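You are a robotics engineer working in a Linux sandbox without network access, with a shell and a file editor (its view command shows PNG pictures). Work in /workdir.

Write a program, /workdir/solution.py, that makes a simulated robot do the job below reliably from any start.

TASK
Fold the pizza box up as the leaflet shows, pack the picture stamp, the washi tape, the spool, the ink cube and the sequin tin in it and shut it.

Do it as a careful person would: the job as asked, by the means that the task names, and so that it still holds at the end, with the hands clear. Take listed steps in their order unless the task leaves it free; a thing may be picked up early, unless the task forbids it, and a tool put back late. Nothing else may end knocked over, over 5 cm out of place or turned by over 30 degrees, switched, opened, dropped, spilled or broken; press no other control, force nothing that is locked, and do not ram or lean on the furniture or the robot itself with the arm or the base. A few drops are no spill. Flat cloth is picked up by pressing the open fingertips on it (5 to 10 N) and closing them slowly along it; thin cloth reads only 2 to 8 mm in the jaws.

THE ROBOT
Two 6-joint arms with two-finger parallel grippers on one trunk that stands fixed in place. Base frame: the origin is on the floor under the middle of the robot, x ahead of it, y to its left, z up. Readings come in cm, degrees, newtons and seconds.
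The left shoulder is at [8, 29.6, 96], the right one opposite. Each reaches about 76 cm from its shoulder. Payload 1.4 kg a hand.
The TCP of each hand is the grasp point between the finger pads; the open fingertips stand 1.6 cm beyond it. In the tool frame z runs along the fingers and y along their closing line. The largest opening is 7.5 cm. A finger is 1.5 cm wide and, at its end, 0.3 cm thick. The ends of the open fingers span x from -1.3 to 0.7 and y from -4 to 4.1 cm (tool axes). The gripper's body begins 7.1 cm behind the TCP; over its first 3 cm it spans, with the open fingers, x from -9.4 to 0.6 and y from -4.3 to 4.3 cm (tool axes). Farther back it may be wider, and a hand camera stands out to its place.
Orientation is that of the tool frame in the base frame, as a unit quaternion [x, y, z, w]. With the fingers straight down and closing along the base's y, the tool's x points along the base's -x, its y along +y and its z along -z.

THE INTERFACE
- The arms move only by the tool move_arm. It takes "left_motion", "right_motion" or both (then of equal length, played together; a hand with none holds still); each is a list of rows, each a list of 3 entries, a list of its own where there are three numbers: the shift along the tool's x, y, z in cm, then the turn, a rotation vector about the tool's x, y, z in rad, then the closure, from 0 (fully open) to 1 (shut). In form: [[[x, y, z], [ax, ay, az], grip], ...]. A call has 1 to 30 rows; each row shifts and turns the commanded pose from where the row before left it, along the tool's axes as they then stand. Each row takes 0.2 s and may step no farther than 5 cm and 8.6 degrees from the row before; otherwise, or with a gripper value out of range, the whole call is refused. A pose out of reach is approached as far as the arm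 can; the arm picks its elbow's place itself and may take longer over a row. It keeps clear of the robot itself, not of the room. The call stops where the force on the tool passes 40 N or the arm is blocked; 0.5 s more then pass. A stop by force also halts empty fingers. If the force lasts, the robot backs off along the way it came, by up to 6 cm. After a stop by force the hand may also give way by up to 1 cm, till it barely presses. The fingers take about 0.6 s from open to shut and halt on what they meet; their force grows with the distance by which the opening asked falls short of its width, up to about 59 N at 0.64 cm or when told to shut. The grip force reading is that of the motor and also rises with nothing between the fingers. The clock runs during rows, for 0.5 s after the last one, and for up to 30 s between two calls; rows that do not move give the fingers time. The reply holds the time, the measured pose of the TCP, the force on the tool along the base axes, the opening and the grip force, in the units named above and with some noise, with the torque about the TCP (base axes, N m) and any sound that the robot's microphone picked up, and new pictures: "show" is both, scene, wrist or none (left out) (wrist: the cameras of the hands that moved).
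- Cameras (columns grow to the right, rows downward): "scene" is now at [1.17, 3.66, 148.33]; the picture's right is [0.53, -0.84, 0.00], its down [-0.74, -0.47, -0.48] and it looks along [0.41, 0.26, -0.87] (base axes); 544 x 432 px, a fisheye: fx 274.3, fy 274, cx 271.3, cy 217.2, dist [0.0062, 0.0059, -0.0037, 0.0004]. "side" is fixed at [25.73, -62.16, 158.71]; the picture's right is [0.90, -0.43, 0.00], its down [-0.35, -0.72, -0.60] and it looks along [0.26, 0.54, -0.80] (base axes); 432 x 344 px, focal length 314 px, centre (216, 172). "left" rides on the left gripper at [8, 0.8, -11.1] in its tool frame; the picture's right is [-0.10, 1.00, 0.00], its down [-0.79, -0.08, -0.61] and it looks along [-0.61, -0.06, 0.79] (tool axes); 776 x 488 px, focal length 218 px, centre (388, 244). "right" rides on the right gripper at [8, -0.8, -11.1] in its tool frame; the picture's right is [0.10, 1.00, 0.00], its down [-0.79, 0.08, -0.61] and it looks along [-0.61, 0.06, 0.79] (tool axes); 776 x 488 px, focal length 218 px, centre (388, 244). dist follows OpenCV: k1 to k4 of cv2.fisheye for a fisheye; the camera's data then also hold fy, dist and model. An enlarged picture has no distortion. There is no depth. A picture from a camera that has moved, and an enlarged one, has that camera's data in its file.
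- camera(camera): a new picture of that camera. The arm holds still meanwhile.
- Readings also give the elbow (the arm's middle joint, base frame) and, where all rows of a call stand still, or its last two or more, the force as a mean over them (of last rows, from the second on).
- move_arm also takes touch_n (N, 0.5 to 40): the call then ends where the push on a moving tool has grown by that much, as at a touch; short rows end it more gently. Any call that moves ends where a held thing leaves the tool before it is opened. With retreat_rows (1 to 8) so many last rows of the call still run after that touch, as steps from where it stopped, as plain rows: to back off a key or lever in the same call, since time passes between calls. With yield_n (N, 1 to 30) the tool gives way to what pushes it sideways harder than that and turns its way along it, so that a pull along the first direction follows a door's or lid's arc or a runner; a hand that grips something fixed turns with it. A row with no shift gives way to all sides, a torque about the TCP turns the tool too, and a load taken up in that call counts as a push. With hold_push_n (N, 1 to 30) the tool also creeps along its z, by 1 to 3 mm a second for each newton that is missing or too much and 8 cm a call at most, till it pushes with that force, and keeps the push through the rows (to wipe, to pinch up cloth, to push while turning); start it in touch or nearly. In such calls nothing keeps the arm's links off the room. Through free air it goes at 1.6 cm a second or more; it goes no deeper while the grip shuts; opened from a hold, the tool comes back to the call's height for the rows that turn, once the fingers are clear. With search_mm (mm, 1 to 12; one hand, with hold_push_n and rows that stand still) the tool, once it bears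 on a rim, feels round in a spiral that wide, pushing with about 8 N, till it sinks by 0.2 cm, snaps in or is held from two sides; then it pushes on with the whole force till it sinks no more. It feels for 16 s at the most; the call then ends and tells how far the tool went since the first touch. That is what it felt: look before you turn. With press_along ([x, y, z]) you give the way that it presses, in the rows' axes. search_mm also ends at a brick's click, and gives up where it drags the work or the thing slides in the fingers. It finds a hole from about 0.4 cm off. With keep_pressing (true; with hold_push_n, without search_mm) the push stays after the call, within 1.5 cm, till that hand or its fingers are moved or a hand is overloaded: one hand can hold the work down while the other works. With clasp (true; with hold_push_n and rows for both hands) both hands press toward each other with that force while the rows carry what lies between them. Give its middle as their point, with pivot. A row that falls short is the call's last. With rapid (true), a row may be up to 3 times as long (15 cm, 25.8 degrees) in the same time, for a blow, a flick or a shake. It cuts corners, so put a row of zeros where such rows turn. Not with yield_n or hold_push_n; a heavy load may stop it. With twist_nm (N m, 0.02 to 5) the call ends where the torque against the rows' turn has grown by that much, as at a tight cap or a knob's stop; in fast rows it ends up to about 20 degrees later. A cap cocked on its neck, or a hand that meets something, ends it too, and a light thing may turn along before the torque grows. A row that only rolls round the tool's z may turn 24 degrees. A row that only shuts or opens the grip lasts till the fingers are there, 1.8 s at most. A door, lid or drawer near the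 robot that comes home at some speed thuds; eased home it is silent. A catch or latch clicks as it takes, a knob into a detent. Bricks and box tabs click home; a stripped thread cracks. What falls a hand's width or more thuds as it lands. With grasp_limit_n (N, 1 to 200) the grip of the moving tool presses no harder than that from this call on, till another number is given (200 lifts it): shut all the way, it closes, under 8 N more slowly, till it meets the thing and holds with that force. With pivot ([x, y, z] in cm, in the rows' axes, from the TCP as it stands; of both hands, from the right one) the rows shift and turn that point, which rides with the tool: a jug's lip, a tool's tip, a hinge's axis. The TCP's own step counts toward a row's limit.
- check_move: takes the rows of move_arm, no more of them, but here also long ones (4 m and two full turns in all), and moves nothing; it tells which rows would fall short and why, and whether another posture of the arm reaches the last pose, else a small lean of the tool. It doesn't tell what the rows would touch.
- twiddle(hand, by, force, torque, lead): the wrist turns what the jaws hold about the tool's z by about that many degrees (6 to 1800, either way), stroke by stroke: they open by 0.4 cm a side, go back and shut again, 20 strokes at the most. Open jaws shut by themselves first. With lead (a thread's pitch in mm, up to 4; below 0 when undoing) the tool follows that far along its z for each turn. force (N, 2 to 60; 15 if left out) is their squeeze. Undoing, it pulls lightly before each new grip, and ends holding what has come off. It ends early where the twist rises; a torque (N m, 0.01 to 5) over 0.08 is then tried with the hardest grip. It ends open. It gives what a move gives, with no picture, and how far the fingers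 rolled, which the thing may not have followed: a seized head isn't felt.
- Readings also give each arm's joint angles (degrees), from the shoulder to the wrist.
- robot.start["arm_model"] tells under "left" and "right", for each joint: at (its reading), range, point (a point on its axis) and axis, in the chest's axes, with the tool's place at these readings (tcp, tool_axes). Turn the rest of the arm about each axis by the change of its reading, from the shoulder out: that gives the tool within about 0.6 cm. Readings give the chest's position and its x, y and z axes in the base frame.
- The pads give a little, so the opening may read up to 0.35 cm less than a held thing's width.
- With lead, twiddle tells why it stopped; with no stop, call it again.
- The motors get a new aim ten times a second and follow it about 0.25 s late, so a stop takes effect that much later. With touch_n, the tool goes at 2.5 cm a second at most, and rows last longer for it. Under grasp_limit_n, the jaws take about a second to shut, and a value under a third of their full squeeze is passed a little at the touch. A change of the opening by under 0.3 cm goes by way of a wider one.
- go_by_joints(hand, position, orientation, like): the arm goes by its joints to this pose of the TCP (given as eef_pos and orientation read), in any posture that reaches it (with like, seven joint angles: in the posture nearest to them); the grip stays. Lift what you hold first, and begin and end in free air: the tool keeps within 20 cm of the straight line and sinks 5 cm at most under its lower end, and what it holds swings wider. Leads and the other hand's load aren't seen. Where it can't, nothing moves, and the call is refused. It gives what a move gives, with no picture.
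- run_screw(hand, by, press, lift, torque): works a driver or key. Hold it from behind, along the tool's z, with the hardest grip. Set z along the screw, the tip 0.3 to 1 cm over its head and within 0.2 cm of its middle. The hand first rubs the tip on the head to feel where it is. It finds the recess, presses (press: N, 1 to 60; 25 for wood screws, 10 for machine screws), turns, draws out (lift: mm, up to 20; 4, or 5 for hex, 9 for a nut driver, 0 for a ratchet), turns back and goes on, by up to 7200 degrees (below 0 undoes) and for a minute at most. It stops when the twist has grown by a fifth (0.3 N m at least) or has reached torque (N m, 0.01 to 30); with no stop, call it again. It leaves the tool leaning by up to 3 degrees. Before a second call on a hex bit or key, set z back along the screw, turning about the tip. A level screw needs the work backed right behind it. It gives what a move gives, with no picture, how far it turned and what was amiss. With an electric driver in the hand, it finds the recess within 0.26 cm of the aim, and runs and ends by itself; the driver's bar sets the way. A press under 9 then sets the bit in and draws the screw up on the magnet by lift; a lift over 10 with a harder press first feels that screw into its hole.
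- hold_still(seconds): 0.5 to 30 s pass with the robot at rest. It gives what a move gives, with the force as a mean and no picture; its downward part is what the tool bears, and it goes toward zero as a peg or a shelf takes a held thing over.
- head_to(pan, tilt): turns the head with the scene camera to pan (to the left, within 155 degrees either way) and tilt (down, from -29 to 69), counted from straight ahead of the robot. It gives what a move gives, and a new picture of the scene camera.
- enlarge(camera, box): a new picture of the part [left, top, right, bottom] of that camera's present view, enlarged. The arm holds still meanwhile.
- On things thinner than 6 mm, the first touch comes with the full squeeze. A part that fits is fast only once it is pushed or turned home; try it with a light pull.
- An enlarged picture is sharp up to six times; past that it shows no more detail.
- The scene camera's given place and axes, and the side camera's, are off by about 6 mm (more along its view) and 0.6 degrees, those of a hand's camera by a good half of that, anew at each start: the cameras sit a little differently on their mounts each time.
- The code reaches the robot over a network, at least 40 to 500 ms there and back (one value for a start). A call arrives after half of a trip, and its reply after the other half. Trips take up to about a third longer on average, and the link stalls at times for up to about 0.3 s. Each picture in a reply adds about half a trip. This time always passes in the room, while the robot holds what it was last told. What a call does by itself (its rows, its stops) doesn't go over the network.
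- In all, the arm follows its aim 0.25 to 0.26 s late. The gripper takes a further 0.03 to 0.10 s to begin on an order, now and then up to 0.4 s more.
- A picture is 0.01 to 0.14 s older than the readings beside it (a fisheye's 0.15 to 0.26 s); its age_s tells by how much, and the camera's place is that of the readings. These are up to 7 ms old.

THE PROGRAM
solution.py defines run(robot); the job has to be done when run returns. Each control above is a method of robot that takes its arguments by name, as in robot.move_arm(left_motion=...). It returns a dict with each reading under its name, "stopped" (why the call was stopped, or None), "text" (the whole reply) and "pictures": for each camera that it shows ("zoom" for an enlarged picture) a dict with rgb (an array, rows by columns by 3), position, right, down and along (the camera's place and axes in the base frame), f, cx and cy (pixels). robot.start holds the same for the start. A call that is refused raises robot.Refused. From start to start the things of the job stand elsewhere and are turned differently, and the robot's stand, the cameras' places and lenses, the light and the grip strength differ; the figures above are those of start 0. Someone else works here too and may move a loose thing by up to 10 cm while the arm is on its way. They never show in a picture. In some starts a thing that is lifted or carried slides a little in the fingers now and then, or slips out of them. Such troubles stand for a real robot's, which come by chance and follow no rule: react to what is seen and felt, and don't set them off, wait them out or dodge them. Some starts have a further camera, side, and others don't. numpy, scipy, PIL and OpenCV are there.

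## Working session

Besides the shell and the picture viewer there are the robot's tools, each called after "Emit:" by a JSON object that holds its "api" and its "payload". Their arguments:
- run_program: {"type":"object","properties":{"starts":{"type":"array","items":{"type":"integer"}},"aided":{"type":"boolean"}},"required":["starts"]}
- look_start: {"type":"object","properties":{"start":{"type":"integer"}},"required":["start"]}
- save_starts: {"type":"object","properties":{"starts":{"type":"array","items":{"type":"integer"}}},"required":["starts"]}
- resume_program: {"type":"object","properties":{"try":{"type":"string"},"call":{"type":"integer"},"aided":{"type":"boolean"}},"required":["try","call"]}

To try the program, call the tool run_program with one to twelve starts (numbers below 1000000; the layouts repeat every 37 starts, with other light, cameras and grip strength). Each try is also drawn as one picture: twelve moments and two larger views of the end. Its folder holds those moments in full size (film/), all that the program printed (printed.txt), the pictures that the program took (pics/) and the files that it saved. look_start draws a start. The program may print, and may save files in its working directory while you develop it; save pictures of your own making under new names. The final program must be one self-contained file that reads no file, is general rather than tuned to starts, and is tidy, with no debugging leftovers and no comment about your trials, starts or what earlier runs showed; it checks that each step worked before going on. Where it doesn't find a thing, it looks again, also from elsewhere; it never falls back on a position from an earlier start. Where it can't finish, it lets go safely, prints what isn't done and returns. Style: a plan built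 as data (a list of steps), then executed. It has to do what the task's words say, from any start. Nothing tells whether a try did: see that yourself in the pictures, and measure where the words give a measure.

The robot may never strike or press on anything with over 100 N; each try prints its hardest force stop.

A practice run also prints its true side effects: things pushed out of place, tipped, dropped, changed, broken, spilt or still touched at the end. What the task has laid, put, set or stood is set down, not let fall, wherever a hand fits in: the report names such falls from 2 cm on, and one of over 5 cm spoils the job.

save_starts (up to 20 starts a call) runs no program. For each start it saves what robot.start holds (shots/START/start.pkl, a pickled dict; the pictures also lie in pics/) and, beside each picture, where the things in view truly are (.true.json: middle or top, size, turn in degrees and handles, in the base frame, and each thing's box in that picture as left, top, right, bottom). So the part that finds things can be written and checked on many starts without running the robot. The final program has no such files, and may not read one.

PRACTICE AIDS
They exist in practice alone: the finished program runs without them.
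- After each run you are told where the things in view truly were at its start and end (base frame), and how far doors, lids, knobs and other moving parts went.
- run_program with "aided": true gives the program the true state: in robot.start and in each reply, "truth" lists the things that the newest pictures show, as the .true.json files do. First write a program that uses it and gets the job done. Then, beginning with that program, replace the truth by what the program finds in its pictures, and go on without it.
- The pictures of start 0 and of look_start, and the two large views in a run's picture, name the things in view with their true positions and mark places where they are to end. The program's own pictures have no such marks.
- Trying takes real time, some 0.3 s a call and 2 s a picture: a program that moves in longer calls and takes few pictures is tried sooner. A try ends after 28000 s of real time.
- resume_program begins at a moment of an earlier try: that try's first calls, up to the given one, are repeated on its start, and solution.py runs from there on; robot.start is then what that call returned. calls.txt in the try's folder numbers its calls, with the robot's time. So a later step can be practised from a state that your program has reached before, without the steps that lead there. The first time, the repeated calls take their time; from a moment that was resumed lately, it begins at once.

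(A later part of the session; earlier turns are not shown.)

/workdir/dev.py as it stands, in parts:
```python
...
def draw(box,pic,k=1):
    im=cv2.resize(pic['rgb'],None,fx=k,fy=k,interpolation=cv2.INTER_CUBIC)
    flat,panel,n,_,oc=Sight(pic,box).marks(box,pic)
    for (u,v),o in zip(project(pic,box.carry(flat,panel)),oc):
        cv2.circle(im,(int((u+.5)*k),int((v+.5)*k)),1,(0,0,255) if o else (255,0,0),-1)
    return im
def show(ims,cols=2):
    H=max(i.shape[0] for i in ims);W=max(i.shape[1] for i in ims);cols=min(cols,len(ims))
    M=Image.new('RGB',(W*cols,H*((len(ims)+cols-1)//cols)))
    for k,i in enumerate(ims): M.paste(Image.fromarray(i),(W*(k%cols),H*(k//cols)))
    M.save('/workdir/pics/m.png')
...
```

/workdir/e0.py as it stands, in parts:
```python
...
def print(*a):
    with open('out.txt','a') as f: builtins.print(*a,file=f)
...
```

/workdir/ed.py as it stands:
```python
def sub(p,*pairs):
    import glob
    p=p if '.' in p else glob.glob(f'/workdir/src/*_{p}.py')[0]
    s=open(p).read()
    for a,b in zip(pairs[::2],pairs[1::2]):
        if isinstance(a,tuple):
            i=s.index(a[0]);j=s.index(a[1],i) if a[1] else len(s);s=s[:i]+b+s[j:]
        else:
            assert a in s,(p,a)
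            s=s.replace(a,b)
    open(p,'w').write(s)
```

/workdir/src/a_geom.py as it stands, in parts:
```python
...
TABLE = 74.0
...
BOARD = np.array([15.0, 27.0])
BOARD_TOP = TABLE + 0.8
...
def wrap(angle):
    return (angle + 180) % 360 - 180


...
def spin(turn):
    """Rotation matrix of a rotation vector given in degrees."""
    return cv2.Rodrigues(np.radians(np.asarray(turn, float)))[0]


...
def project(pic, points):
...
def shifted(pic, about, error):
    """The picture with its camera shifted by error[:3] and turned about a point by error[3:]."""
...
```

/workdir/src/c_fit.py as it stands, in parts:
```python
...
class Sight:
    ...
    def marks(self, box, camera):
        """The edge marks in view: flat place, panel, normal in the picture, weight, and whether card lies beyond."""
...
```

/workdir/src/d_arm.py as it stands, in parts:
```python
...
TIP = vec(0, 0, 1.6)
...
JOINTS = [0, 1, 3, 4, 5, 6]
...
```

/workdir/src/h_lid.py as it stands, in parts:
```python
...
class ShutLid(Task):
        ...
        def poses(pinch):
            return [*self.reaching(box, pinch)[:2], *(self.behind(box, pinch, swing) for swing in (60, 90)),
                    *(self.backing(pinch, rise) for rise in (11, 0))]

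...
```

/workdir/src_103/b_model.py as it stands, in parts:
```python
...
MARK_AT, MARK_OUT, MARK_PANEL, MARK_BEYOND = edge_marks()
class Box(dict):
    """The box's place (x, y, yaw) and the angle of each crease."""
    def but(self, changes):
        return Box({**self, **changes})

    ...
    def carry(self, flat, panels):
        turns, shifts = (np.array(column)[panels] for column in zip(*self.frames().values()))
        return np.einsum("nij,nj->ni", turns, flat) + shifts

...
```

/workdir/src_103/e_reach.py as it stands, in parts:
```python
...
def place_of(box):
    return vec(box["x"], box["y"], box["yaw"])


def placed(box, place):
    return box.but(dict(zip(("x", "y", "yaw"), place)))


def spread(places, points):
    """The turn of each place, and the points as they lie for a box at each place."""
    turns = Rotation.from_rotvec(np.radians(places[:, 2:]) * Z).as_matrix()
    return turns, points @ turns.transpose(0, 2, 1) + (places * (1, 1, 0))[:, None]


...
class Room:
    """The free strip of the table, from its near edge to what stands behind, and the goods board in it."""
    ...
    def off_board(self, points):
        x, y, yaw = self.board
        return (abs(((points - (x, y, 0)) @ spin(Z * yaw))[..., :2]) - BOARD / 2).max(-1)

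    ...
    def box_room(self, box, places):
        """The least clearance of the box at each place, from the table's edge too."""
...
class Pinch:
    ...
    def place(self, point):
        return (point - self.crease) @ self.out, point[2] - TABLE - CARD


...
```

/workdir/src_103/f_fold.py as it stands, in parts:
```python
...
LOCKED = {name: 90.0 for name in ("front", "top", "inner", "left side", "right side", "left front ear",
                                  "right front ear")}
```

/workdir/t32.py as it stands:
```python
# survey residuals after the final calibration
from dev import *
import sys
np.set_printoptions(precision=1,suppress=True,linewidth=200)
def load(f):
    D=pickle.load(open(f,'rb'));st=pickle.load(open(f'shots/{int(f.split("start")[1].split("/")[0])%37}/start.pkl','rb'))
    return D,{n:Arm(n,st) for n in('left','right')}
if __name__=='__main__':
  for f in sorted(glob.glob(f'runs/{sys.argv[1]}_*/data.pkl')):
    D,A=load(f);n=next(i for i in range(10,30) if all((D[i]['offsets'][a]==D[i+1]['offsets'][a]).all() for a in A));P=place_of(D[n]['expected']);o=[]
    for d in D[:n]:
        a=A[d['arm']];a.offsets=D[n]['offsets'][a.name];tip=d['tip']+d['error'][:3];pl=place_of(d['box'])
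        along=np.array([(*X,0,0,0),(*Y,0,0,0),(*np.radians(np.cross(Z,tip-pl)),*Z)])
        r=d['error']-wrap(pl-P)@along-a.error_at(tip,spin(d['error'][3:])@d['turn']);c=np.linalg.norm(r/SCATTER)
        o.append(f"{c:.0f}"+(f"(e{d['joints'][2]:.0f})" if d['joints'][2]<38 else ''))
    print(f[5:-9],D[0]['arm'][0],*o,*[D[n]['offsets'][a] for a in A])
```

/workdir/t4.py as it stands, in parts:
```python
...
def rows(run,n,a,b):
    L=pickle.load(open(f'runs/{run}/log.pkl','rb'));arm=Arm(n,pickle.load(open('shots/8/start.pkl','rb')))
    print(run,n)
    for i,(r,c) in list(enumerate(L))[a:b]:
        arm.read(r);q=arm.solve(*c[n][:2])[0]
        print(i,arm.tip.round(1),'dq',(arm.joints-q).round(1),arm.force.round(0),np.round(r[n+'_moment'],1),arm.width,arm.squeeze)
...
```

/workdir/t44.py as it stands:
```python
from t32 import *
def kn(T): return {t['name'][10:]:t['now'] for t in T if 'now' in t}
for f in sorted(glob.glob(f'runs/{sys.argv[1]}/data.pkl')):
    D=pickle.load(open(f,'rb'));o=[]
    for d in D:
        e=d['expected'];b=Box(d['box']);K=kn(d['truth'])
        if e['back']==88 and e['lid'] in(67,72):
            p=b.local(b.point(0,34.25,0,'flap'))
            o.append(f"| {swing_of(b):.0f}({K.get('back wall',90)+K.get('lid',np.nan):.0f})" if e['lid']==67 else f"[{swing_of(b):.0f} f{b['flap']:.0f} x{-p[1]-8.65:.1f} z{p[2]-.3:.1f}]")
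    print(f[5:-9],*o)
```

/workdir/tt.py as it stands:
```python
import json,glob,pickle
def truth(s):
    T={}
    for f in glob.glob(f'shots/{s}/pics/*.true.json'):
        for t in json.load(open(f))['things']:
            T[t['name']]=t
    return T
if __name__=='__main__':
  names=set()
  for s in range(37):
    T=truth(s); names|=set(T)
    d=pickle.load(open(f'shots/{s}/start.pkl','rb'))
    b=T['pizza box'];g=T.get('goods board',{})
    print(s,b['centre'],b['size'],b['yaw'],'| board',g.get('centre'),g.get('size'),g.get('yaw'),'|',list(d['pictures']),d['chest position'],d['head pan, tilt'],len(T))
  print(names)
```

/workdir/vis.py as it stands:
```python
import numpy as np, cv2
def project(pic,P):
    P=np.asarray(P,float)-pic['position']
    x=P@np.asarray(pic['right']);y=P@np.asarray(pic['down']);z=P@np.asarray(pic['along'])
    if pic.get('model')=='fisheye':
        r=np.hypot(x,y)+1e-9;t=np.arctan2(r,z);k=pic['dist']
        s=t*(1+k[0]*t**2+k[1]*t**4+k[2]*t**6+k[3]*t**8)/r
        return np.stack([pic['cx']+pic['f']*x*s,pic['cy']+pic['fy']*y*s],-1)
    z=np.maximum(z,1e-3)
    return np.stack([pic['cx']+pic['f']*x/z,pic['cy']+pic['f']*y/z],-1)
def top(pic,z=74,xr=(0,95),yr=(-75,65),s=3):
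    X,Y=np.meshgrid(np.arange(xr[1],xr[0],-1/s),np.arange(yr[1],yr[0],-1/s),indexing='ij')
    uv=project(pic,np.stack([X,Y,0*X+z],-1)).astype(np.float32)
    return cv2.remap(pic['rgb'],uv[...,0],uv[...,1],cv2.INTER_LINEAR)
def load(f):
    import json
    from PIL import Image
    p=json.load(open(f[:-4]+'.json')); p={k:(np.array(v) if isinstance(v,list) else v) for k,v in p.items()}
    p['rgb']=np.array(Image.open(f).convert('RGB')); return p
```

View /workdir/runs/105_start201/film.png

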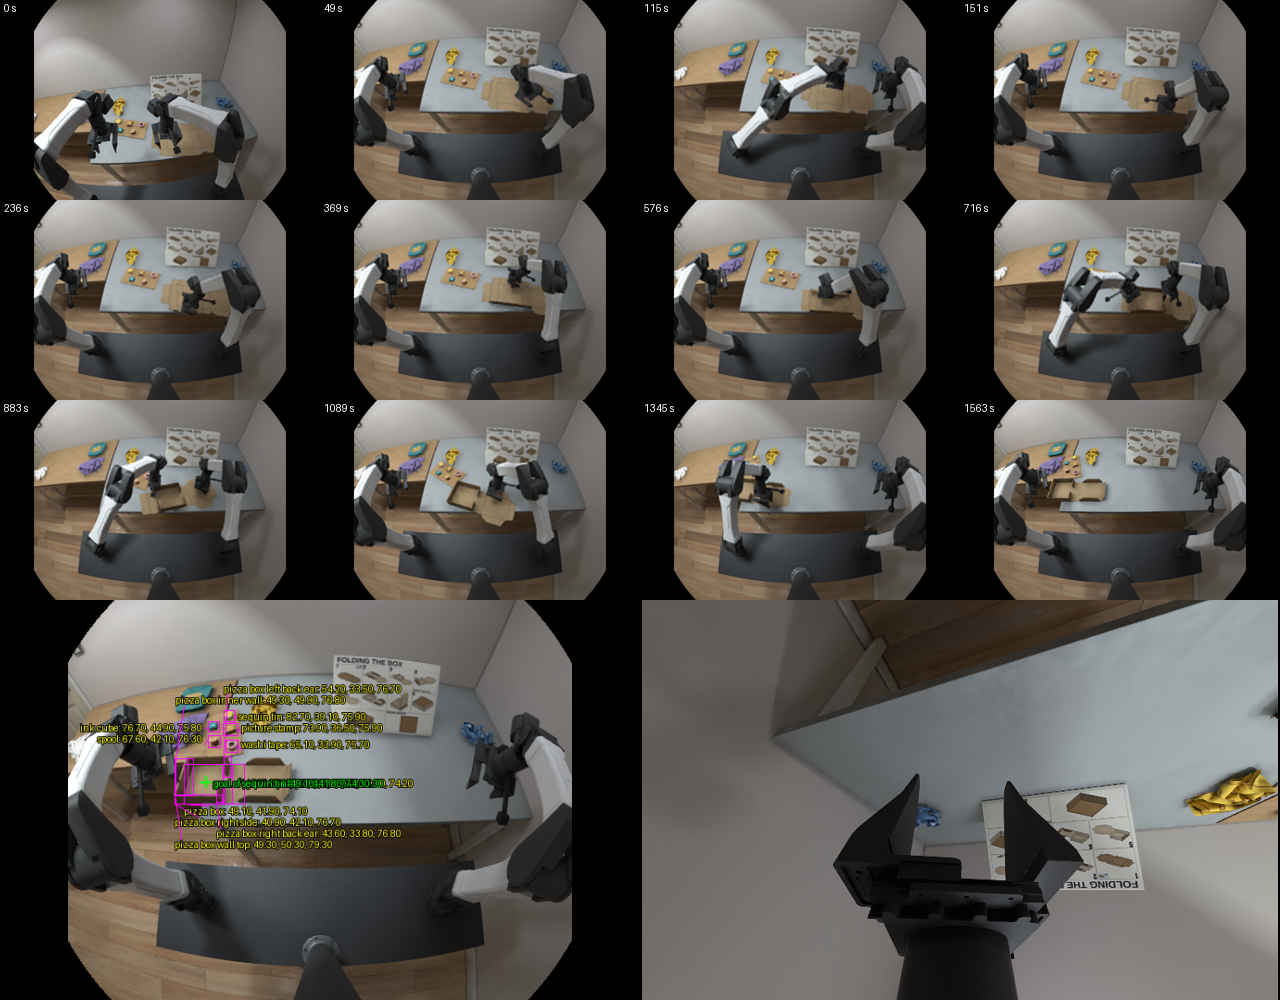

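```bash
cd /workdir && cat > t56.py <<'E'
from dev import *
np.set_printoptions(precision=1,suppress=True,linewidth=200)
R='runs/105_start201';L=pickle.load(open(R+'/log.pkl','rb'));D=pickle.load(open(R+'/data.pkl','rb'))
for i in range(298,308):
    T={t['name']:t for t in L[i][0].get('truth',[])}
    print(i,[(T[n]['centre'][:2],T[n]['yaw']) for n in('pizza box','spool','washi tape','sequin tin') if n in T],[T[n]['now'] for n in T if 'left front ear' in n or 'left side' in n])
I=[]
for k in 56,57,58,60:
    d=D[k];b=Box(d['box']);print(k,place_of(b),round(b['left front ear']),round(b['left side']),d['room']['board'],d['spans'])
    p=dict(d['pic'],rgb=cv2.imdecode(d['pic']['rgb'],1));p=shifted(p,d['tip'],d['error']);im=draw(b,p);s=im.shape[1]/776;B=d['room']['board']
    c=np.array([(sx*7.5,sy*13.5,0) for sx,sy in((1,1),(1,-1),(-1,-1),(-1,1),(1,1))])@spin(Z*B[2]).T+(*B[:2],BOARD_TOP)
    for u in project(p,np.vstack([np.linspace(a,b_,30) for a,b_ in zip(c,c[1:])])): cv2.circle(im,tuple((u*s).clip(-9999,9999).astype(int).tolist()),3,(0,255,0),-1)
    I.append(cv2.resize(im,(582,366),interpolation=cv2.INTER_AREA))
show(I,2)
E
python3 t56.py
```

```text
298 [([40.1, -20.5], 174.0), ([55.6, 11.0], 164.0), ([61.4, 4.5], 164.0), ([66.3, 22.3], 164.0)] [-24.1, 90.1]
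299 [([40.1, -20.5], 175.0), ([55.6, 11.0], 164.0), ([61.4, 4.5], 164.0), ([66.3, 22.3], 164.0)] [-24.1, 90.1]
300 [([40.1, -20.5], 175.0), ([55.6, 11.0], 164.0), ([61.4, 4.5], 164.0), ([66.3, 22.3], 164.0)] [-24.1, 90.1]
301 [([40.1, -20.5], 175.0), ([55.6, 11.0], 164.0), ([61.4, 4.5], 164.0), ([66.3, 22.3], 164.0)] [90.1]
302 [([40.3, -20.5], 175.0), ([55.6, 11.0], 164.0), ([61.4, 4.5], 164.0), ([66.3, 22.3], 164.0)] [90.0]
303 [([42.8, -6.5], -166.0), ([55.8, 16.3], 154.0), ([60.4, 9.0], 154.0), ([68.3, 25.6], 154.0)] [90.0]
304 [([42.8, -6.5], -166.0), ([55.8, 16.3], 154.0), ([60.4, 9.0], 154.0), ([68.3, 25.6], 154.0)] [90.0]
305 [([42.8, -6.5], -166.0), ([55.8, 16.3], 154.0), ([60.4, 9.0], 154.0), ([68.3, 25.6], 154.0)] [90.0]
306 [([42.8, -6.5], -166.0), ([55.8, 16.3], 154.0), ([60.4, 9.0], 154.0), ([68.3, 25.6], 154.0)] [90.0]
307 [([42.8, -6.5], -166.0), ([55.8, 16.3], 154.0), ([60.4, 9.0], 154.0), ([68.3, 25.6], 154.0)] [90.0]
56 [ 39.8 -20.  176.2] -25 91 [ 61.   14.5 165. ] {'right front ear': (np.float64(55.67826732900643), 113.2)}
57 [ 39.7 -20.  176.2] -25 91 [ 61.   14.5 165. ] {}
58 [ 41.7  -6.  195.6] -25 91 [ 61.   14.5 165. ] {}
60 [ 42.   -5.9 195.2] 77 91 [ 61.   14.5 165. ] {'left front ear': (np.float64(-43.87290144729893), 101.8)}
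```

View /workdir/pics/m.png

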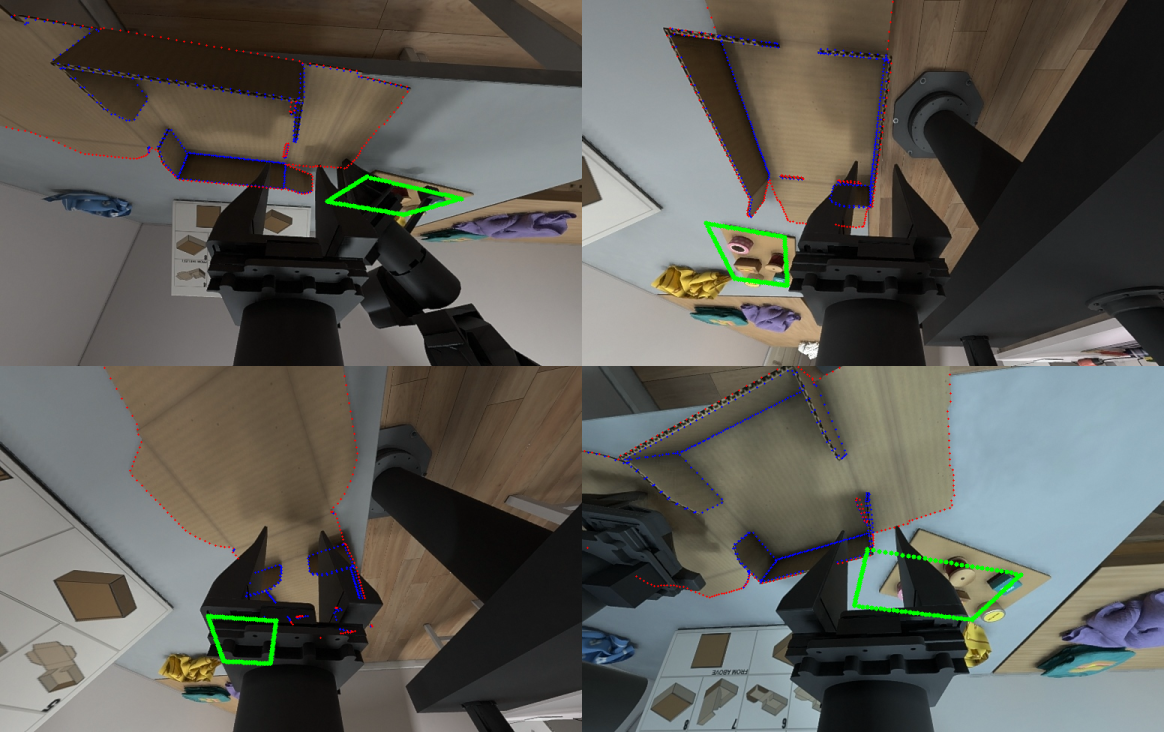

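```bash
cd /workdir && cat > t57.py <<'E'
from dev import *
from scipy.spatial import KDTree
np.set_printoptions(precision=1,suppress=True,linewidth=200)
for R in sorted(glob.glob('runs/10[015]_*')):
    D=pickle.load(open(R+'/data.pkl','rb'));o=[]
    for d,e in zip(D,D[1:]):
        b=Box(d['box']);a=place_of(b);m=wrap(place_of(Box(e['expected']))-a)
        if np.linalg.norm(m)<3: continue
        if e['expected']['inner']>60 and b['inner']<60: b=b.but(LOCKED)
        r=Room(0,0,0);vars(r).update(d['room']);O=placed(b,(0,0,0));P=a+np.linspace(0,1,9)[:,None]*m
        _,p=spread(a+np.linspace(0,1,41)[:,None]*m,O.carry(MARK_AT,MARK_PANEL));g=np.where(p[...,2]<TABLE+2.5,r.off_board(p),99).min(1)
        if g.min()<3.5: print(R[5:],a,m,'coarse',r.box_room(O,P),'dense %.1f %.1f %.1f'%(g[0],g.min(),g[-1]))
print(len(MARK_AT))
E
python3 t57.py
```

```text
100_start10 [ 50.2 -30.2 170.3] [-5.9  6.   0. ] coarse [3.  3.8 4.5 5.1 4.2 3.3 2.4 2.  2.6] dense 7.9 1.2 1.2
100_start10 [ 44.  -23.4 169.6] [ 2.1 -2.9 29.9] coarse [1.8 1.9 2.1 2.4 2.8 3.4 3.7 3.7 2.3] dense 0.6 0.6 3.6
100_start10 [ 41.7 -17.3 186.1] [ 2.  6. 12.] coarse [ 2.7  2.9  3.2  3.4  2.5  1.6  0.7 -0.1 -1. ] dense 5.3 -0.9 -0.9
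100_start10 [ 43.7 -11.6 197.5] [-2.  -3.   0.1] coarse [-0.6 -0.3  0.   0.3  0.6  0.9  1.3  1.6  1.9] dense -0.5 -0.5 2.0
100_start10 [ 42.4 -14.7 197.7] [  2.4   0.  -10.4] coarse [2.2 2.4 2.6 2.9 3.1 3.3 3.1 3.1 3.1] dense 2.3 2.3 3.3
100_start16 [ 44.8 -20.7 173.1] [-1.9 12.  30.1] coarse [5.  3.4 1.8 0.6 2.6 1.4 1.9 2.5 3. ] dense 5.0 0.6 2.9
100_start16 [ 43.1  -9.  202. ] [ 2.1 -6.  -0.3] coarse [2.7 3.2 3.2 2.8 3.4 3.2 2.9 2.7 2.4] dense 2.9 2.7 3.2
100_start16 [ 45.7 -15.2 202. ] [0. 6. 0.] coarse [1.8 1.8 1.8 1.8 1.8 1.8 1.8 1.8 1.8] dense 7.9 2.1 2.1
100_start16 [ 47.6 -10.7 202.4] [-5.9 -8.9  0.1] coarse [-0.3  0.4  1.2  1.9  2.6  3.4  4.1  3.5  2.7] dense 3.0 3.0 13.2
100_start16 [ 44.5 -11.  193.6] [-1.9  5.9  0. ] coarse [4.3 3.7 3.  2.4 1.7 1.3 1.5 1.4 1.9] dense 4.5 1.3 1.4
100_start17 [ 43.2 -17.2 179.4] [ 2.  8. 24.] coarse [4.6 4.9 5.2 5.4 5.7 5.5 4.1 2.7 1.3] dense 9.4 1.8 1.8
100_start17 [ 45.9  -8.8 203.1] [ -0.   0. -30.] coarse [0.7 2.1 2.6 2.6 2.9 2.8 2.8 2.9 3.2] dense 1.7 1.7 2.8
100_start17 [ 47.6  -8.7 178.8] [  0.   -0.2 -10.1] coarse [2.8 2.6 2.5 2.5 2.6 2.7 2.7 2.8 2.8] dense 2.7 2.5 2.5
100_start17 [ 46.8  -7.2 166.1] [-5.9 -0.1 10.1] coarse [1.1 2.  1.8 1.8 2.  1.6 2.4 2.2 1.8] dense 1.2 1.2 1.8
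100_start21 [ 32.7 -16.8 188.8] [  6.1  -2.9 -29.8] coarse [2.9 4.3 5.5 4.6 3.7 3.  2.3 1.9 2.6] dense 7.7 1.9 2.0
100_start21 [ 40.2 -20.5 159.5] [ 0.1 -6.2 10.2] coarse [3.1 3.7 4.4 4.7 4.9 5.2 5.4 5.6 5.9] dense 2.2 2.2 6.0
100_start22 [ 42.3 -27.1 196.3] [-3.9 15.   0. ] coarse [3.9 4.4 4.9 5.3 4.8 2.9 2.5 2.6 2. ] dense 12.4 2.1 2.1
100_start24 [ 45.8  -6.9 141.8] [ -6.1 -15.   30.1] coarse [-4.7 -3.2 -1.6 -0.   1.7  3.2  4.6  6.2  7.7] dense 2.3 2.3 9.7
100_start25 [ 50.4 -12.4 176.4] [-0.3 -2.8 -1.5] coarse [1.3 1.6 1.9 2.2 2.5 2.8 3.2 3.5 3.8] dense 0.9 0.9 2.8
100_start25 [ 50.1 -15.4 174.8] [-5.9  0.   0. ] coarse [4.  3.6 3.3 3.6 4.2 4.8 5.4 4.9 4.2] dense 3.0 2.9 6.8
100_start25 [ 50.3 -15.2 174.9] [-6.   0.1  0. ] coarse [4.  3.5 3.1 3.3 3.9 4.5 5.1 5.  4.3] dense 2.9 2.8 6.5
100_start25 [ 49.5 -15.1 176. ] [-3.9  0.1  0. ] coarse [3.  2.9 3.1 3.5 3.9 4.3 4.7 5.1 5.5] dense 3.0 2.8 5.6
100_start25 [ 50.  -15.2 175.1] [-5.9  0.   0. ] coarse [3.7 3.2 3.  3.6 4.2 4.8 5.4 4.8 4. ] dense 2.8 2.8 6.8
100_start25 [ 45.6  -2.1 192. ] [  4.   -0.2 -29.9] coarse [4.9 4.3 3.6 3.1 2.5 2.1 2.2 2.7 2.7] dense 5.0 1.9 2.7
100_start25 [ 51.6  -1.8 164.3] [-6.  -0.1 -0.1] coarse [2.  1.9 2.1 2.7 2.4 2.6 2.8 3.4 4. ] dense 1.7 1.7 4.1
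100_start26 [ 47.2 -21.5 160.6] [-6.  -6.2  9.9] coarse [3.  3.2 3.5 3.7 4.  4.3 4.6 5.3 5.5] dense 3.2 3.2 5.8
100_start26 [ 42.1 -27.8 170.2] [-1.9  6.1  9.8] coarse [5.5 6.2 6.5 5.5 4.6 3.6 3.6 3.8 2.8] dense 5.9 2.0 2.0
100_start26 [ 39.4 -15.3 194.2] [  0.1   5.8 -30. ] coarse [5.1 4.7 4.2 3.6 3.2 2.5 2.2 1.8 1.5] dense 5.2 1.0 1.0
100_start26 [ 39.5  -9.5 164. ] [-1.8 -3.2 30. ] coarse [1.5 1.4 1.6 1.9 2.1 2.1 2.9 2.7 2.6] dense 0.9 0.9 2.6
100_start26 [ 37.5 -12.9 192.9] [-1.7 -0.1 30. ] coarse [2.9 2.5 2.1 1.4 1.8 2.4 2.2 2.  1.8] dense 2.8 1.4 3.8
100_start26 [ 35.8 -12.9 222. ] [0.4 3.  0.1] coarse [1.8 1.9 1.9 2.  2.  1.9 1.9 1.8 1.8] dense 3.7 1.9 1.9
100_start26 [ 37.8 -10.9 273.6] [ -1.3   0.5 -52.2] coarse [-6.2 -6.  -6.1 -5.8 -5.1 -4.  -2.5 -0.5  1.7] dense 2.1 1.9 1.9
100_start34 [ 37.6 -28.8 189. ] [ 1.   1.5 -4.8] coarse [0.8 0.9 1.  1.2 1.3 1.5 1.6 1.6 1.8] dense 2.0 1.4 1.4
100_start34 [ 39.5 -28.1 189.8] [-4.9 -1.7  0.1] coarse [-1.6 -1.  -0.4  0.2  0.8  1.4  2.   2.5  3. ] dense 1.8 1.8 3.2
100_start34 [ 35.2 -29.4 189.9] [-2.9 -1.4 -4.9] coarse [2.4 2.7 2.9 3.2 3.2 3.  2.9 2.7 2.6] dense 2.6 2.6 4.7
100_start34 [ 37.6 -19.6 180.7] [-6.  0.  6.] coarse [4.1 4.5 4.  3.7 3.8 4.  3.6 3.2 3.5] dense 3.8 3.2 3.6
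100_start35 [ 32.3 -28.3 186. ] [  6.    1.5 -24.8] coarse [3.1 3.9 3.8 2.9 2.5 2.3 2.1 2.  1.7] dense 3.8 2.0 2.0
100_start35 [ 39.6 -27.7 159.8] [-2.1  1.4 20. ] coarse [-0.2  0.5  1.3  2.   2.1  2.   1.9  1.9  1.9] dense 3.0 1.8 1.8
100_start35 [ 31.9 -18.6 186.1] [ 8.   2.9 -0.1] coarse [4.5 4.3 4.  3.8 3.5 3.3 3.  2.7 2.5] dense 4.7 2.6 2.6
100_start9 [ 44.2  -8.  192.4] [  4.2  -0.1 -30.5] coarse [3.2 3.3 4.2 4.5 4.5 5.  5.  4.8 5. ] dense 3.4 3.3 4.9
101_start1 [ 51.7 -24.3 353.7] [-8.   3.1  0. ] coarse [1.8 2.4 2.3 2.2 2.1 2.  1.9 1.7 1.6] dense 2.6 1.7 1.7
101_start1 [ 50.  -22.1 349.2] [-3.9  0.   0. ] coarse [1.  1.1 1.2 1.4 1.5 1.6 1.7 1.8 2. ] dense 1.0 1.0 2.0
101_start1 [ 51.5 -22.7 348.1] [-6.  0.  0.] coarse [-0.5  0.3  1.   1.8  2.   2.2  2.4  2.6  2.8] dense 1.3 1.3 2.8
101_start1 [ 51.2 -23.8 345.1] [-6.   0.1  0. ] coarse [-1.4 -0.7  0.1  0.8  1.6  2.3  3.   3.8  4.1] dense 2.7 2.7 4.1
101_start1 [ 50.8 -24.  349.4] [-6.  -3.2 -0.1] coarse [0.8 1.5 2.3 3.  3.8 4.5 5.2 6.  6.4] dense 2.7 2.7 7.4
101_start1 [ 47.5 -27.9 367.5] [-2.  18.  30.2] coarse [8.2 7.6 7.  6.3 4.9 3.7 2.6 1.6 2.9] dense 10.5 1.6 2.1
101_start21 [ 33.6 -16.5 187.6] [  6.1  -5.9 -20. ] coarse [4.  5.2 5.4 4.9 4.4 4.  3.6 3.2 3.3] dense 6.6 3.2 3.3
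101_start26 [ 45.8 -21.1 161.7] [-4.  -6.2 10.1] coarse [1.9 2.2 2.6 2.9 3.3 3.7 4.2 5.1 6. ] dense 2.1 2.1 5.4
101_start26 [ 38.8 -20.2 176.9] [ 0.  8. 12.] coarse [4.5 4.6 4.8 4.8 4.8 4.8 4.8 3.7 2.9] dense 8.8 2.6 2.6
101_start27 [ 42.5 -25.2 355.8] [-4.   9.  -0.2] coarse [6.1 6.5 5.8 5.1 4.4 3.8 3.1 2.4 1.8] dense 6.9 1.5 1.5
101_start28 [ 30.7 -19.2 194.4] [  6.9   1.6 -15.4] coarse [-0.   1.1  2.3  2.7  2.7  2.8  2.9  2.7  2.5] dense 2.7 1.9 1.9
101_start29 [ 41.4  -7.3 172.7] [-0.   0.1 30. ] coarse [3.3 2.9 2.6 2.3 2.2 2.1 2.1 2.2 1.8] dense 3.1 2.2 2.6
101_start34 [ 40.6 -28.1 189.2] [-4.1 -3.   0. ] coarse [-2.4 -1.9 -1.4 -0.9 -0.4  0.1  0.6  1.1  1.6] dense 2.1 2.1 3.8
101_start34 [ 37.6 -20.  180.6] [-4.  2.  6.] coarse [4.4 4.5 4.1 3.7 3.1 3.  2.7 2.7 2.7] dense 4.2 2.1 2.1
105_start201 [ 39.7 -20.  176.2] [ 2.1 14.9 20. ] coarse [0.3 0.8 1.2 1.5 1.2 1.  1.9 2.1 1.9] dense 4.9 0.5 1.8
105_start201 [ 42.3  -6.2 195. ] [  0.  18. -30.] coarse [1.7 1.2 0.7 0.2 0.2 0.1 0.2 0.8 1.6] dense 1.5 -0.1 1.6
105_start201 [ 42.3  11.1 162.9] [ 4.  29.8 10. ] coarse [1.1 1.7 2.3 2.6 2.7 2.5 2.  1.8 1.7] dense 1.1 1.1 1.8
105_start37 [ 46.8 -17.7 161.7] [ -4.  -12.1  20. ] coarse [3.2 4.  4.8 5.2 4.9 4.7 4.4 4.2 3.7] dense 3.4 3.4 11.6
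105_start37 [ 44.1 -29.6 185.3] [-2.  11.9 -9.8] coarse [3.7 4.8 4.6 4.3 4.1 3.8 3.4 3.  2.6] dense 11.7 2.6 2.6
105_start37 [ 41.8 -17.2 199.4] [ 4.  12.1 -0. ] coarse [2.8 3.3 3.8 4.3 4.8 5.2 4.1 3.  1.9] dense 10.8 1.9 1.9
105_start37 [ 45.7  -5.4 199. ] [  0.   -0.2 -10. ] coarse [2.1 2.2 2.2 2.3 2.4 2.3 2.1 1.9 1.7] dense 2.0 1.8 1.8
105_start40 [ 38.3  -3.9 155.5] [-0.1  3.1 20.1] coarse [-0.2  0.1  0.5  0.9  1.3  1.8  2.3  2.8  3.3] dense 5.0 2.3 2.4
105_start42 [ 56.  -30.5 145. ] [-2. 21.  0.] coarse [-0.1  0.2  0.4  0.7  0.9  1.2  1.4  1.7  1.9] dense 18.6 2.8 2.8
105_start42 [ 53.9 -10.1 146.9] [-1.8  2.9  0.4] coarse [3.2 3.5 3.3 3.1 3.  2.8 2.6 2.5 2.3] dense 3.2 1.8 1.8
105_start42 [ 52.5  -7.3 146.9] [   0.    -0.1 -110. ] coarse [2.2 1.2 0.9 0.8 1.9 1.  0.8 1.7 2.1] dense 1.7 1.0 2.1
105_start42 [52.4 -7.2 37.3] [  0.1  -9.  -20.1] coarse [2.2 2.1 2.  2.  2.1 2.2 2.3 2.4 2.7] dense 2.3 2.2 2.8
105_start42 [ 52.6 -15.6  19.7] [ -6.  -4. -24.] coarse [2.8 2.8 2.9 3.  2.8 2.6 2.6 2.6 2.6] dense 2.9 2.8 2.9
105_start42 [ 47.9 -19.2  -2.6] [ 6.1 -0.1 20.1] coarse [2.  2.2 2.5 2.8 3.1 3.6 3.9 4.  4.2] dense 2.2 2.2 4.4
105_start42 [ 54.3 -20.1  15.3] [-2.1 18.1 19.9] coarse [6.1 5.3 4.5 3.7 3.  2.3 1.7 1.8 2.4] dense 6.3 1.5 1.8
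105_start44 [ 49.3  -8.9 157.8] [-5.9  2.9 40.1] coarse [2.9 2.  2.7 0.9 1.4 2.2 3.1 4.1 4.9] dense 2.1 1.0 5.4
105_start45 [ 39.7 -11.3 174.2] [-4.   6.  -0.1] coarse [7.3 6.5 5.7 4.9 4.1 3.4 3.6 2.8 2. ] dense 7.3 1.4 1.4
105_start49 [ 43.9  -5.6 169.5] [-1.9  6.  10.1] coarse [6.3 5.7 5.1 4.6 4.  3.5 2.9 2.4 1.9] dense 6.4 2.0 2.0
928
```

```bash
cd /workdir && cat > p.py <<'E'
from ed import sub
sub('geom','from scipy.spatial.transform','from scipy.spatial import KDTree\nfrom scipy.spatial.transform')
sub('reach','''    def reach(self, arm, poses, places):''','''    def board_gap(self, box, places):
        """How near the corners of the board come to the box at each place."""
        marks, (x, y, yaw) = box.carry(MARK_AT, MARK_PANEL), self.board
        corners = (x, y, 0) + np.array([(*signs * BOARD, 0) for signs in product((-0.5, 0.5), repeat=2)]) @ spin(-Z * yaw)
        from_box = (corners - places[:, None]) @ spread(places, corners)[0]
        return KDTree(marks[marks[:, 2] < TABLE + 2.5, :2]).query(from_box[..., :2])[0].min(1)

    def reach(self, arm, poses, places):''',
'''        margin = np.min([np.minimum(self.reach(arm, [pose], places), 3 * self.box_room(origin, places))
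                         for pose, places in zip(poses[2:], rows[2:])], 0)
''','''        margin = np.min([(self.reach(arm, [pose], places), 3 * self.box_room(origin, places),
                          7 * (self.board_gap(origin, places) - 1)) for pose, places in zip(poses[2:], rows[2:])], (0, 1))
''',
('        order = np.argsort(-worth[free])','        options = []'),
'''        moves, worth = moves[free], worth[free]
        if not len(moves):
            return None
        worth += 8 * np.min([self.board_gap(origin, here + share * moves) for share in np.linspace(0.1, 1, 15)], 0).clip(0, 2.2)
        order = np.union1d(np.argsort(-worth)[:400], np.flatnonzero(moves[:, 2] == 0))
        moves, worth = moves[order], worth[order]
''')
E
python3 p.py; time python3 sim.py 16 10 17 23 34 35 26 5 2>&1 | tail -12
```

```text
10 cpu 46 clock 1488 bad 0 rp||rcrc||rc|rc||rc|||||
16 cpu 47 clock 1425 bad 0 rp||rc||rc||||||||
17 cpu 55 clock 1489 bad 1 rp||rc|rc||rc||rc|||rc||
23 cpu 62 clock 1430 bad 0 rp||rc|||rc||rc|||rc||
34 cpu 43 clock 1440 bad 0 rc||rc|rc|rc||||||rc||
35 cpu 47 clock 1468 bad 0 rprc||rc|rc|rc||||||rc||
26 cpu 46 clock 1473 bad 0 ||rc|rc|rc|||rc|||rc||
5 cpu 47 clock 1432 bad 1 rc||rcrc|||lc||lc|||||
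real	3m22.999s
user	6m18.096s
sys	0m6.549s
```

```bash
cd /workdir && python3 t44.py '105_*' | cut -c1-220; for R in runs/105_*; do echo ${R#runs/105_} $(grep '!!' $R/out.txt | grep -v "held thing" | awk '{print $2}'); done
```

```text
105_start201
105_start217 | 153(152) [160 f85 x-0.4 z6.7] [160 f101 x-1.5 z6.3]
105_start37 | 153(152) [160 f89 x-0.7 z6.6] [159 f100 x-1.5 z6.7]
105_start39 | 153(153) [160 f84 x-0.2 z6.8] [160 f100 x-1.4 z6.4]
105_start40 | 153(152) [159 f86 x-0.3 z6.9] [159 f106 x-1.7 z6.6]
105_start41 | 153(152) [160 f91 x-0.7 z6.7] [158 f103 x-1.6 z6.9]
105_start42 | 150(151) [163 f86 x-0.4 z5.9] [163 f96 x-1.2 z5.6]
105_start43
105_start44 | 153(153) [161 f90 x-0.7 z6.3] [160 f103 x-1.6 z6.4]
105_start45 | 153(152) [159 f90 x-0.6 z7.0] [159 f104 x-1.8 z6.7]
105_start48 | 153(152) [159 f87 x-0.4 z7.0] [160 f100 x-1.4 z6.6]
105_start49 | 154(153) [160 f89 x-0.5 z6.6] [159 f104 x-1.8 z6.6]
start201 79 165
start217 158 159 163 164 165
start37
start39
start40 61 313
start41
start42 44 495 496
start43
start44
start45
start48 88 161
start49 48
```

```bash
cd /workdir && grep -n "bad" sim.py | cut -c1-200; cat > t58.py <<'E'
from dev import *
import sys
np.set_printoptions(precision=1,suppress=True,linewidth=200)
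L=pickle.load(open(f'runs/{sys.argv[1]}/log.pkl','rb'));n=sys.argv[2]
for i in range(int(sys.argv[3]),int(sys.argv[4])):
    r,c=L[i];T=Rotation.from_quat(r[n+'_orientation']).as_matrix();tip=r[n+'_eef_pos']+T@TIP
    print(i+1,round(r['clock'],1),tip,c[n][0],np.array(r[n+'_contact_force']).round(),np.array(r[n+'_joint angles'])[JOINTS].round(),r[n+'_width'],(r['stopped'] or '')[:22])
E
python3 t58.py 105_start217 right 153 169; grep -B3 -A6 '!! 495' runs/105_start42/out.txt | cut -c1-100
```

```text
14:        s.arms={a:Arm(a,s.start) for a in('left','right')};s.r=dict(s.start,stopped=None,text='');s.clock=0;s.bad=0;s.held=0
26:            s.bad+=worst<-14
59:    print(n,f'cpu {time.time()-t:.0f} clock {f.clock:.0f} bad {f.bad}',''.join('|' if o[:4]=='done' else o[6]+('p' if 'press' in o else 'c') if o[:5]=='shift' else '' if o[:4]=='room' else ' '+o[11
154 385.5 [55.  -9.3 76.4] [54.9 -9.4 76.5] [-1.  0. -1.] [18. 60. 60. 52. 88. 97.] 7.51 
155 386.8 [54.8 -9.5 79.4] [54.7 -9.4 79.5] [ 6.  2. -2.] [18. 58. 58. 56. 88. 97.] 7.51 
156 388.3 [55.3 -9.1 79.7] [55.  -9.1 79.5] [-7. -3. -1.] [18. 58. 56. 57. 88. 97.] 7.51 
157 389.1 [55.9 -9.  77.2] [55.1 -9.1 76.7] [-10.  -2.   3.] [17. 75. 29. 74. 88. 97.] 7.51 
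158 390.5 [59.4 -7.3 80.4] [55.1 -9.1 75.8] [-12.  -4.   3.] [17. 72. 30. 66. 85. 95.] 7.49 stopped in row 4 (righ
159 392.3 [58.4 -7.7 79. ] [59.4 -7.4 81.4] [-9. -3. -7.] [17. 72. 32. 67. 85. 95.] 7.52 stopped in row 4 (righ
160 394.2 [54.9 -9.1 79.7] [55.  -9.1 79.5] [11.  4. -1.] [18. 58. 58. 57. 88. 97.] 7.52 
161 396.8 [52.6 -9.5 79. ] [52.3 -9.6 78.9] [10.  3. -2.] [18. 50. 73. 47. 89. 98.] 7.52 
162 399.9 [55.8 -8.4 79.7] [55.6 -8.4 79.6] [-10.  -4.   1.] [19. 60. 53. 58. 89. 98.] 7.52 
163 401.0 [59.2 -7.3 78.5] [56.3 -8.2 77.2] [-12.  -4.  -1.] [18. 79. 20. 72. 89. 97.] 7.52 
164 402.9 [60.4 -6.9 80.7] [59.2 -7.3 79.5] [-6. -2. -5.] [17. 72. 31. 64. 84. 97.] 7.52 stopped in row 1 (righ
165 403.6 [59.7 -7.2 79.8] [55.8 -8.4 79.6] [10.  3. -0.] [17. 72. 32. 64. 84. 97.] 7.52 stopped in row 1 (righ
166 407.2 [59.6 -7.2 79.7] [59.7 -7.2 79.8] [ 8.  2. -1.] [17. 72. 33. 64. 84. 97.] 7.52 
167 409.5 [56.1 -8.3 80.1] [55.8 -8.4 79.6] [3. 1. 2.] [18. 62. 50. 61. 89. 98.] 7.52 
168 410.3 [55.7 -8.4 79.5] [55.8 -8.4 79.6] [2. 0. 1.] [18. 62. 51. 60. 89. 98.] 7.52 
169 420.0 [ 36.  -10.5  82.2] [ 36.2 -10.4  82.4] [ 2.  2. -1.] [ 42.  17. 122.  25.  95. -59.] 3.42 
 spot 592 ink cube [66.6 25.1 74.8] [0.2 0.5]
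 spot 594 ink cube [65.5 25.9 74.8] [-0.9  1.3]
 sight l (array([ 0.2,  0. , -0.2]), 32)
  !! 495 None ['left hand out of reach, approached as far as the arm can: row 6 (row 6: the arm ']
  !! 496 None ['left hand out of reach, approached as far as the arm can: row 1 (row 1: the arm ']
 spot 598 ink cube [65.5 26.2 74.8] [-0.9  1.6]
 spot 600 ink cube [65.9 26.5 74.8] [-0.5  1.9]
 spot 602 ink cube [65.5 26.5 74.8] [-0.9  1.9]
 sight l (array([0., 0., 0.]), 38)
 L81 c607/503 t1236 l m0.9 x 53 y -2 yaw 34
```

```bash
cd /workdir && sed -n 75,235p src/f_fold.py; grep -B6 -A12 '!! 158' runs/105_start217/out.txt | cut -c1-110
```

```text
    def ways(self, box):
        def poses(pinch):
            first = [pinch.outer(self.depth + 0.6, -0.6, -8)] if self.angle(box) < 12 else []
            middle = [pinch.inner(-2, 0, 7), pinch.inner(-3.5, 0, 36, 6)] if self.angle(box) < 48 else []
            last = [] if self.over is None else [pinch.inner(-4.5, 0, 7), pinch.inner(-6, 0, 31, 3)]
            return [self.hover(box, pinch), *first, *middle, *last]
        return pinch_ways(box, self.name, self.stations, poses, (self.name,))

    def attempt(self, job, arm, key):
        self.body, self.arm, self.pinch = job.body, arm, Pinch(job.box, self.name, *key)
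        angle = self.angle(job.box)
        self.body.move(arm, self.hover(job.box, self.pinch))
        flat = angle < 5 or self.lifted_from is not None and angle < min(12, self.lifted_from + 2)
        self.slips += self.lifted_from is not None and angle < self.lifted_from + 4
        self.lifted_from, self.extra = None if flat else angle, 0
        try:
            roll, reached = self.bite() if flat else self.lift(*self.edge(job.box))
            self.release(roll)
            job.expect(self.outcome(max(angle, springs_back(reached))))
            self.ease = max(0, self.ease - 1)
        except Stopped:
            self.ease = min(6, self.ease + 3)
            self.body.back_off(arm, WIDEST, 1)
            job.expect(self.outcome(angle + 5))

    def outcome(self, angle):
        return {self.name: angle}

    def move(self, *poses, **options):
        if not self.body.move(self.arm, *poses, **options):
            raise Stopped

    def press(self, inset, roll, width, force=PRESS, squeeze_to=None, draw=0.0):
        """The pose that presses the inner finger on the card, inset from the crease.

        A share of the force draws inward, as far as the arm reaches, or that finger would slide to the crease.
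        """
        tip, turn, _ = self.pinch.inner(-inset, 0, roll, width)
        force *= 1 + (self.extra - self.ease) / self.PRESS
        poses = [self.arm.pressing((tip, turn, squeeze_to or width), -force * (Z + share * self.pinch.out),
                                   self.pinch.crease - self.pinch.out * inset) for share in np.linspace(draw, 0, 6)]
        return next((pose for pose in poses if self.arm.margin(pose) > -6), poses[-1])

    def release(self, roll):
        """Eases off where the inner finger has come to be, so that it does not drag the box."""
        arm = self.arm
        inset = arm.width / 2 * cos(roll) - self.pinch.place(arm.pose()[0])[0] - 0.5
        easing = np.linspace((roll, min(WIDEST, arm.width + 0.5), 11), (roll / 2, WIDEST, 3), 4)
        self.move(*(self.press(inset, *stage) for stage in easing), self.pinch.inner(-inset, 1))

    def trim(self, force):
        """Corrects the push by what is felt."""
        self.extra = np.clip(self.extra + 0.65 * (force - self.ease - self.arm.force[2]), -9, 16)

    def roll(self, rolls, inset, height, force, tight):
        """Rolls the hand in stages about the inner fingertip. The jaws follow the edge, a little too tight for it."""
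        def span(roll):
            return inset * cos(roll) + self.depth * cos(self.steepness(inset, height, roll))

        arm = self.arm
        for before, after in zip(rolls, rolls[1:]):
            self.trim(force)
            width, asked = arm.width + span(after) - span(before), arm.command[2]
            change = width - tight - asked
            asked += 0 if -0.12 < change < 0.32 else -0.32 if abs(change) < 0.32 else change
            self.move(self.press(inset + 0.4, after, width, force, asked, np.interp(after, (0, 15), (0.1, 0.33))),
                      swing=1.1 if self.slips else 1.6, pace=0.4, grasp_limit_n=max(9, 50 * tight - before / 2))

    def steepness(self, inset, height, roll):
        """The angle between the panel and the jaws' line, with its edge this high on the outer finger."""
        return np.degrees(np.arcsin(min(1, (height + inset * sin(roll)) / self.depth)))

    def bite(self):
        """Feels for the table beside the flat panel, butts the outer finger against the edge, squeezes and rolls.

        If the finger keeps missing the edge, it bears harder on the table.
        """
        arm, pinch, move, depth = self.arm, self.pinch, self.move, self.depth

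        def finger():
            return pinch.place(arm.pose()[0])[0] + WIDEST / 2 * cos(8)

        move(pinch.outer(depth + 0.6, 1, -8))
        free, aim = arm.force[2], depth - 1.1
        for low in np.arange(0.1, -1.2, -0.2):
            move(pinch.outer(depth + 0.6, low, -8), pace=0.3)
            if arm.force[2] > free + 3:
                break
        low -= 0.3 * (self.bites // 3 % 3)
        self.bites += 1
        move(pinch.outer(aim, low, -8), pace=0.7)
        for _ in range(2):
            if finger() > depth - 0.15:
                aim -= finger() - depth + 0.5
                move(pinch.outer(aim, low, -8))
        inset = WIDEST - 0.1 - finger()
        move(self.press(inset, -4, WIDEST, 16), swing=2)
        self.trim(16)
        move(self.press(inset, -3, WIDEST, 27), pace=0.2)
        move(*[self.press(inset, -3, WIDEST, 27, 5.9, 0.1)] * PAUSE, grasp_limit_n=18)
        if arm.width < 6.1:
            return 0, 0
        self.roll((-3, 4, 10, 16, 22), inset - (WIDEST - arm.width) / 2 - 0.3, 0.1, 26, 0.4)
        return 22, 32

    def lift(self, x, z):
        """Takes the raised edge at (x, z) on the outer finger and rolls it up, or over once it will slide."""
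        arm, pinch, move = self.arm, self.pinch, self.move
        inset = min(self.depth + 0.5, WIDEST - 0.55 - x)
        move(pinch.inner(-inset, 1), pinch.inner(-inset, 0.3), self.press(inset, 0, WIDEST, 14))
        self.trim(14)
        if self.steepness(inset, z, 0) > 48:
            move(self.press(inset, 0, WIDEST), self.press(inset, 12, WIDEST), swing=3, grasp_limit_n=14)
            self.trim(self.PRESS)
            return self.lay_over(inset, 20)
        tight = self.TIGHT[self.slips % len(self.TIGHT)]
        force = self.PRESS + 18 * (tight - self.TIGHT[0])
        move(self.press(inset, 0, WIDEST, force), *[self.press(inset, 0, 6.8, force, 6.4, 0.1)] * PAUSE,
             grasp_limit_n=min(18, 50 * tight))
        rolls = [roll for roll in (0, 7, 15, 23, 30) if roll + self.steepness(inset, z, roll) < (self.over or 180) + 5]
        self.roll(rolls, inset + arm.width - 6.7, z, force, tight)
        self.body.wait(3)
        if rolls[-1] < 30 or self.steepness(inset, z, 30) > 52:
            return self.lay_over(inset, 22)
        return 30, 30 + self.steepness(inset, z, 20)

    def lay_over(self, inset, roll):
        """Closes the jaws so that the outer finger lays the panel over, and holds it there while the crease sets."""
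        def laying(roll, width):
            return self.press(inset + 0.3, roll, width + 0.4, squeeze_to=width, draw=0.4)

        arm, move = self.arm, self.move
        opening = min(arm.command[2], 6.9)
        move(self.press(inset, roll, arm.width, squeeze_to=opening, draw=0.3), swing=5)
        reached = min(self.over, 111 + np.degrees(np.arcsin(min(1, inset * cos(24) / self.depth))))
        radius = min(2.6, 0.55 * inset)
        width = max(1.3, inset + radius * cos(reached) - 0.3)
        last = min(24, np.degrees(np.arctan2(radius * sin(reached), width)))
        count = int(max(0, opening - width) / 0.5) + 2
        closing = np.linspace((roll, opening), (24, min(width, opening)), count)[1:]
        for part in np.array_split(closing, min(3, count - 1)):
            self.trim(self.PRESS)
            move(*[laying(r, w) for r, w in part], swing=3, grasp_limit_n=14)
        self.trim(self.PRESS)
        move(*[laying(last, min(width, opening))] * self.held * PAUSE, swing=3)
        if reached == self.over:
            self.held, self.over = min(20, 2 * self.held + 2), self.over + 3
        return last, reached


ON_LID = [(x, y) for x in (-4, 0, 4) for y in (18, 27)]
ON_FRONT = [(x, -15.8) for x in (-4, 0, 4)]
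ON_CORNERS = [(x, -18) for x in (-5.8, 5.8)]


class PressSide(Task):
    """Presses a raised side far over by its edge, so that it springs back to upright and no farther."""

    attempts = 4

    def __init__(self, name):
 L29 c163/116 t316 r m0.9 Rside 81
shift right ('right side', 0, -1, 0, 0) [ 45. -14. 187.] [ 41. -14. 187.]
 L31 c171/122 t337 r m0.9 x 42
V left side 0 0 right 122 140
V left side 0 0 right 142 154
 L34 c207/155 t387 r m1.0 Rside 78
  !! 158 stopped in row 4 (right hand): the force on the tool passed  []
  !! 159 stopped in row 4 (right hand): the force on the tool passed  []
V left side 0 0 right 155 159
 L35 c213/160 t394 r m0.8 x 41 Rside 83 Lside -27 Lside -27!=-0
 L36 c215/161 t397 r m0.7 x 44 y -13 Lside -27!=-0
  !! 163 None ['right hand out of reach, approached as far as the arm can: row 2 (row 2: the arm']
  !! 164 stopped in row 1 (right hand): the force on the tool passed  []
V left side 0 0 right 161 164
  !! 165 stopped in row 1 (right hand): the force on the tool passed  []
 L37 c223/168 t410 r m1.0 Rside 79 Lside -2
shift right ('right side', 0, -1, 0, 0) [ 44. -13. 187.] [ 40. -13. 187.]
 L39 c232/175 t433 r m0.9 x 40
V left side 0 0 right 175 187
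```

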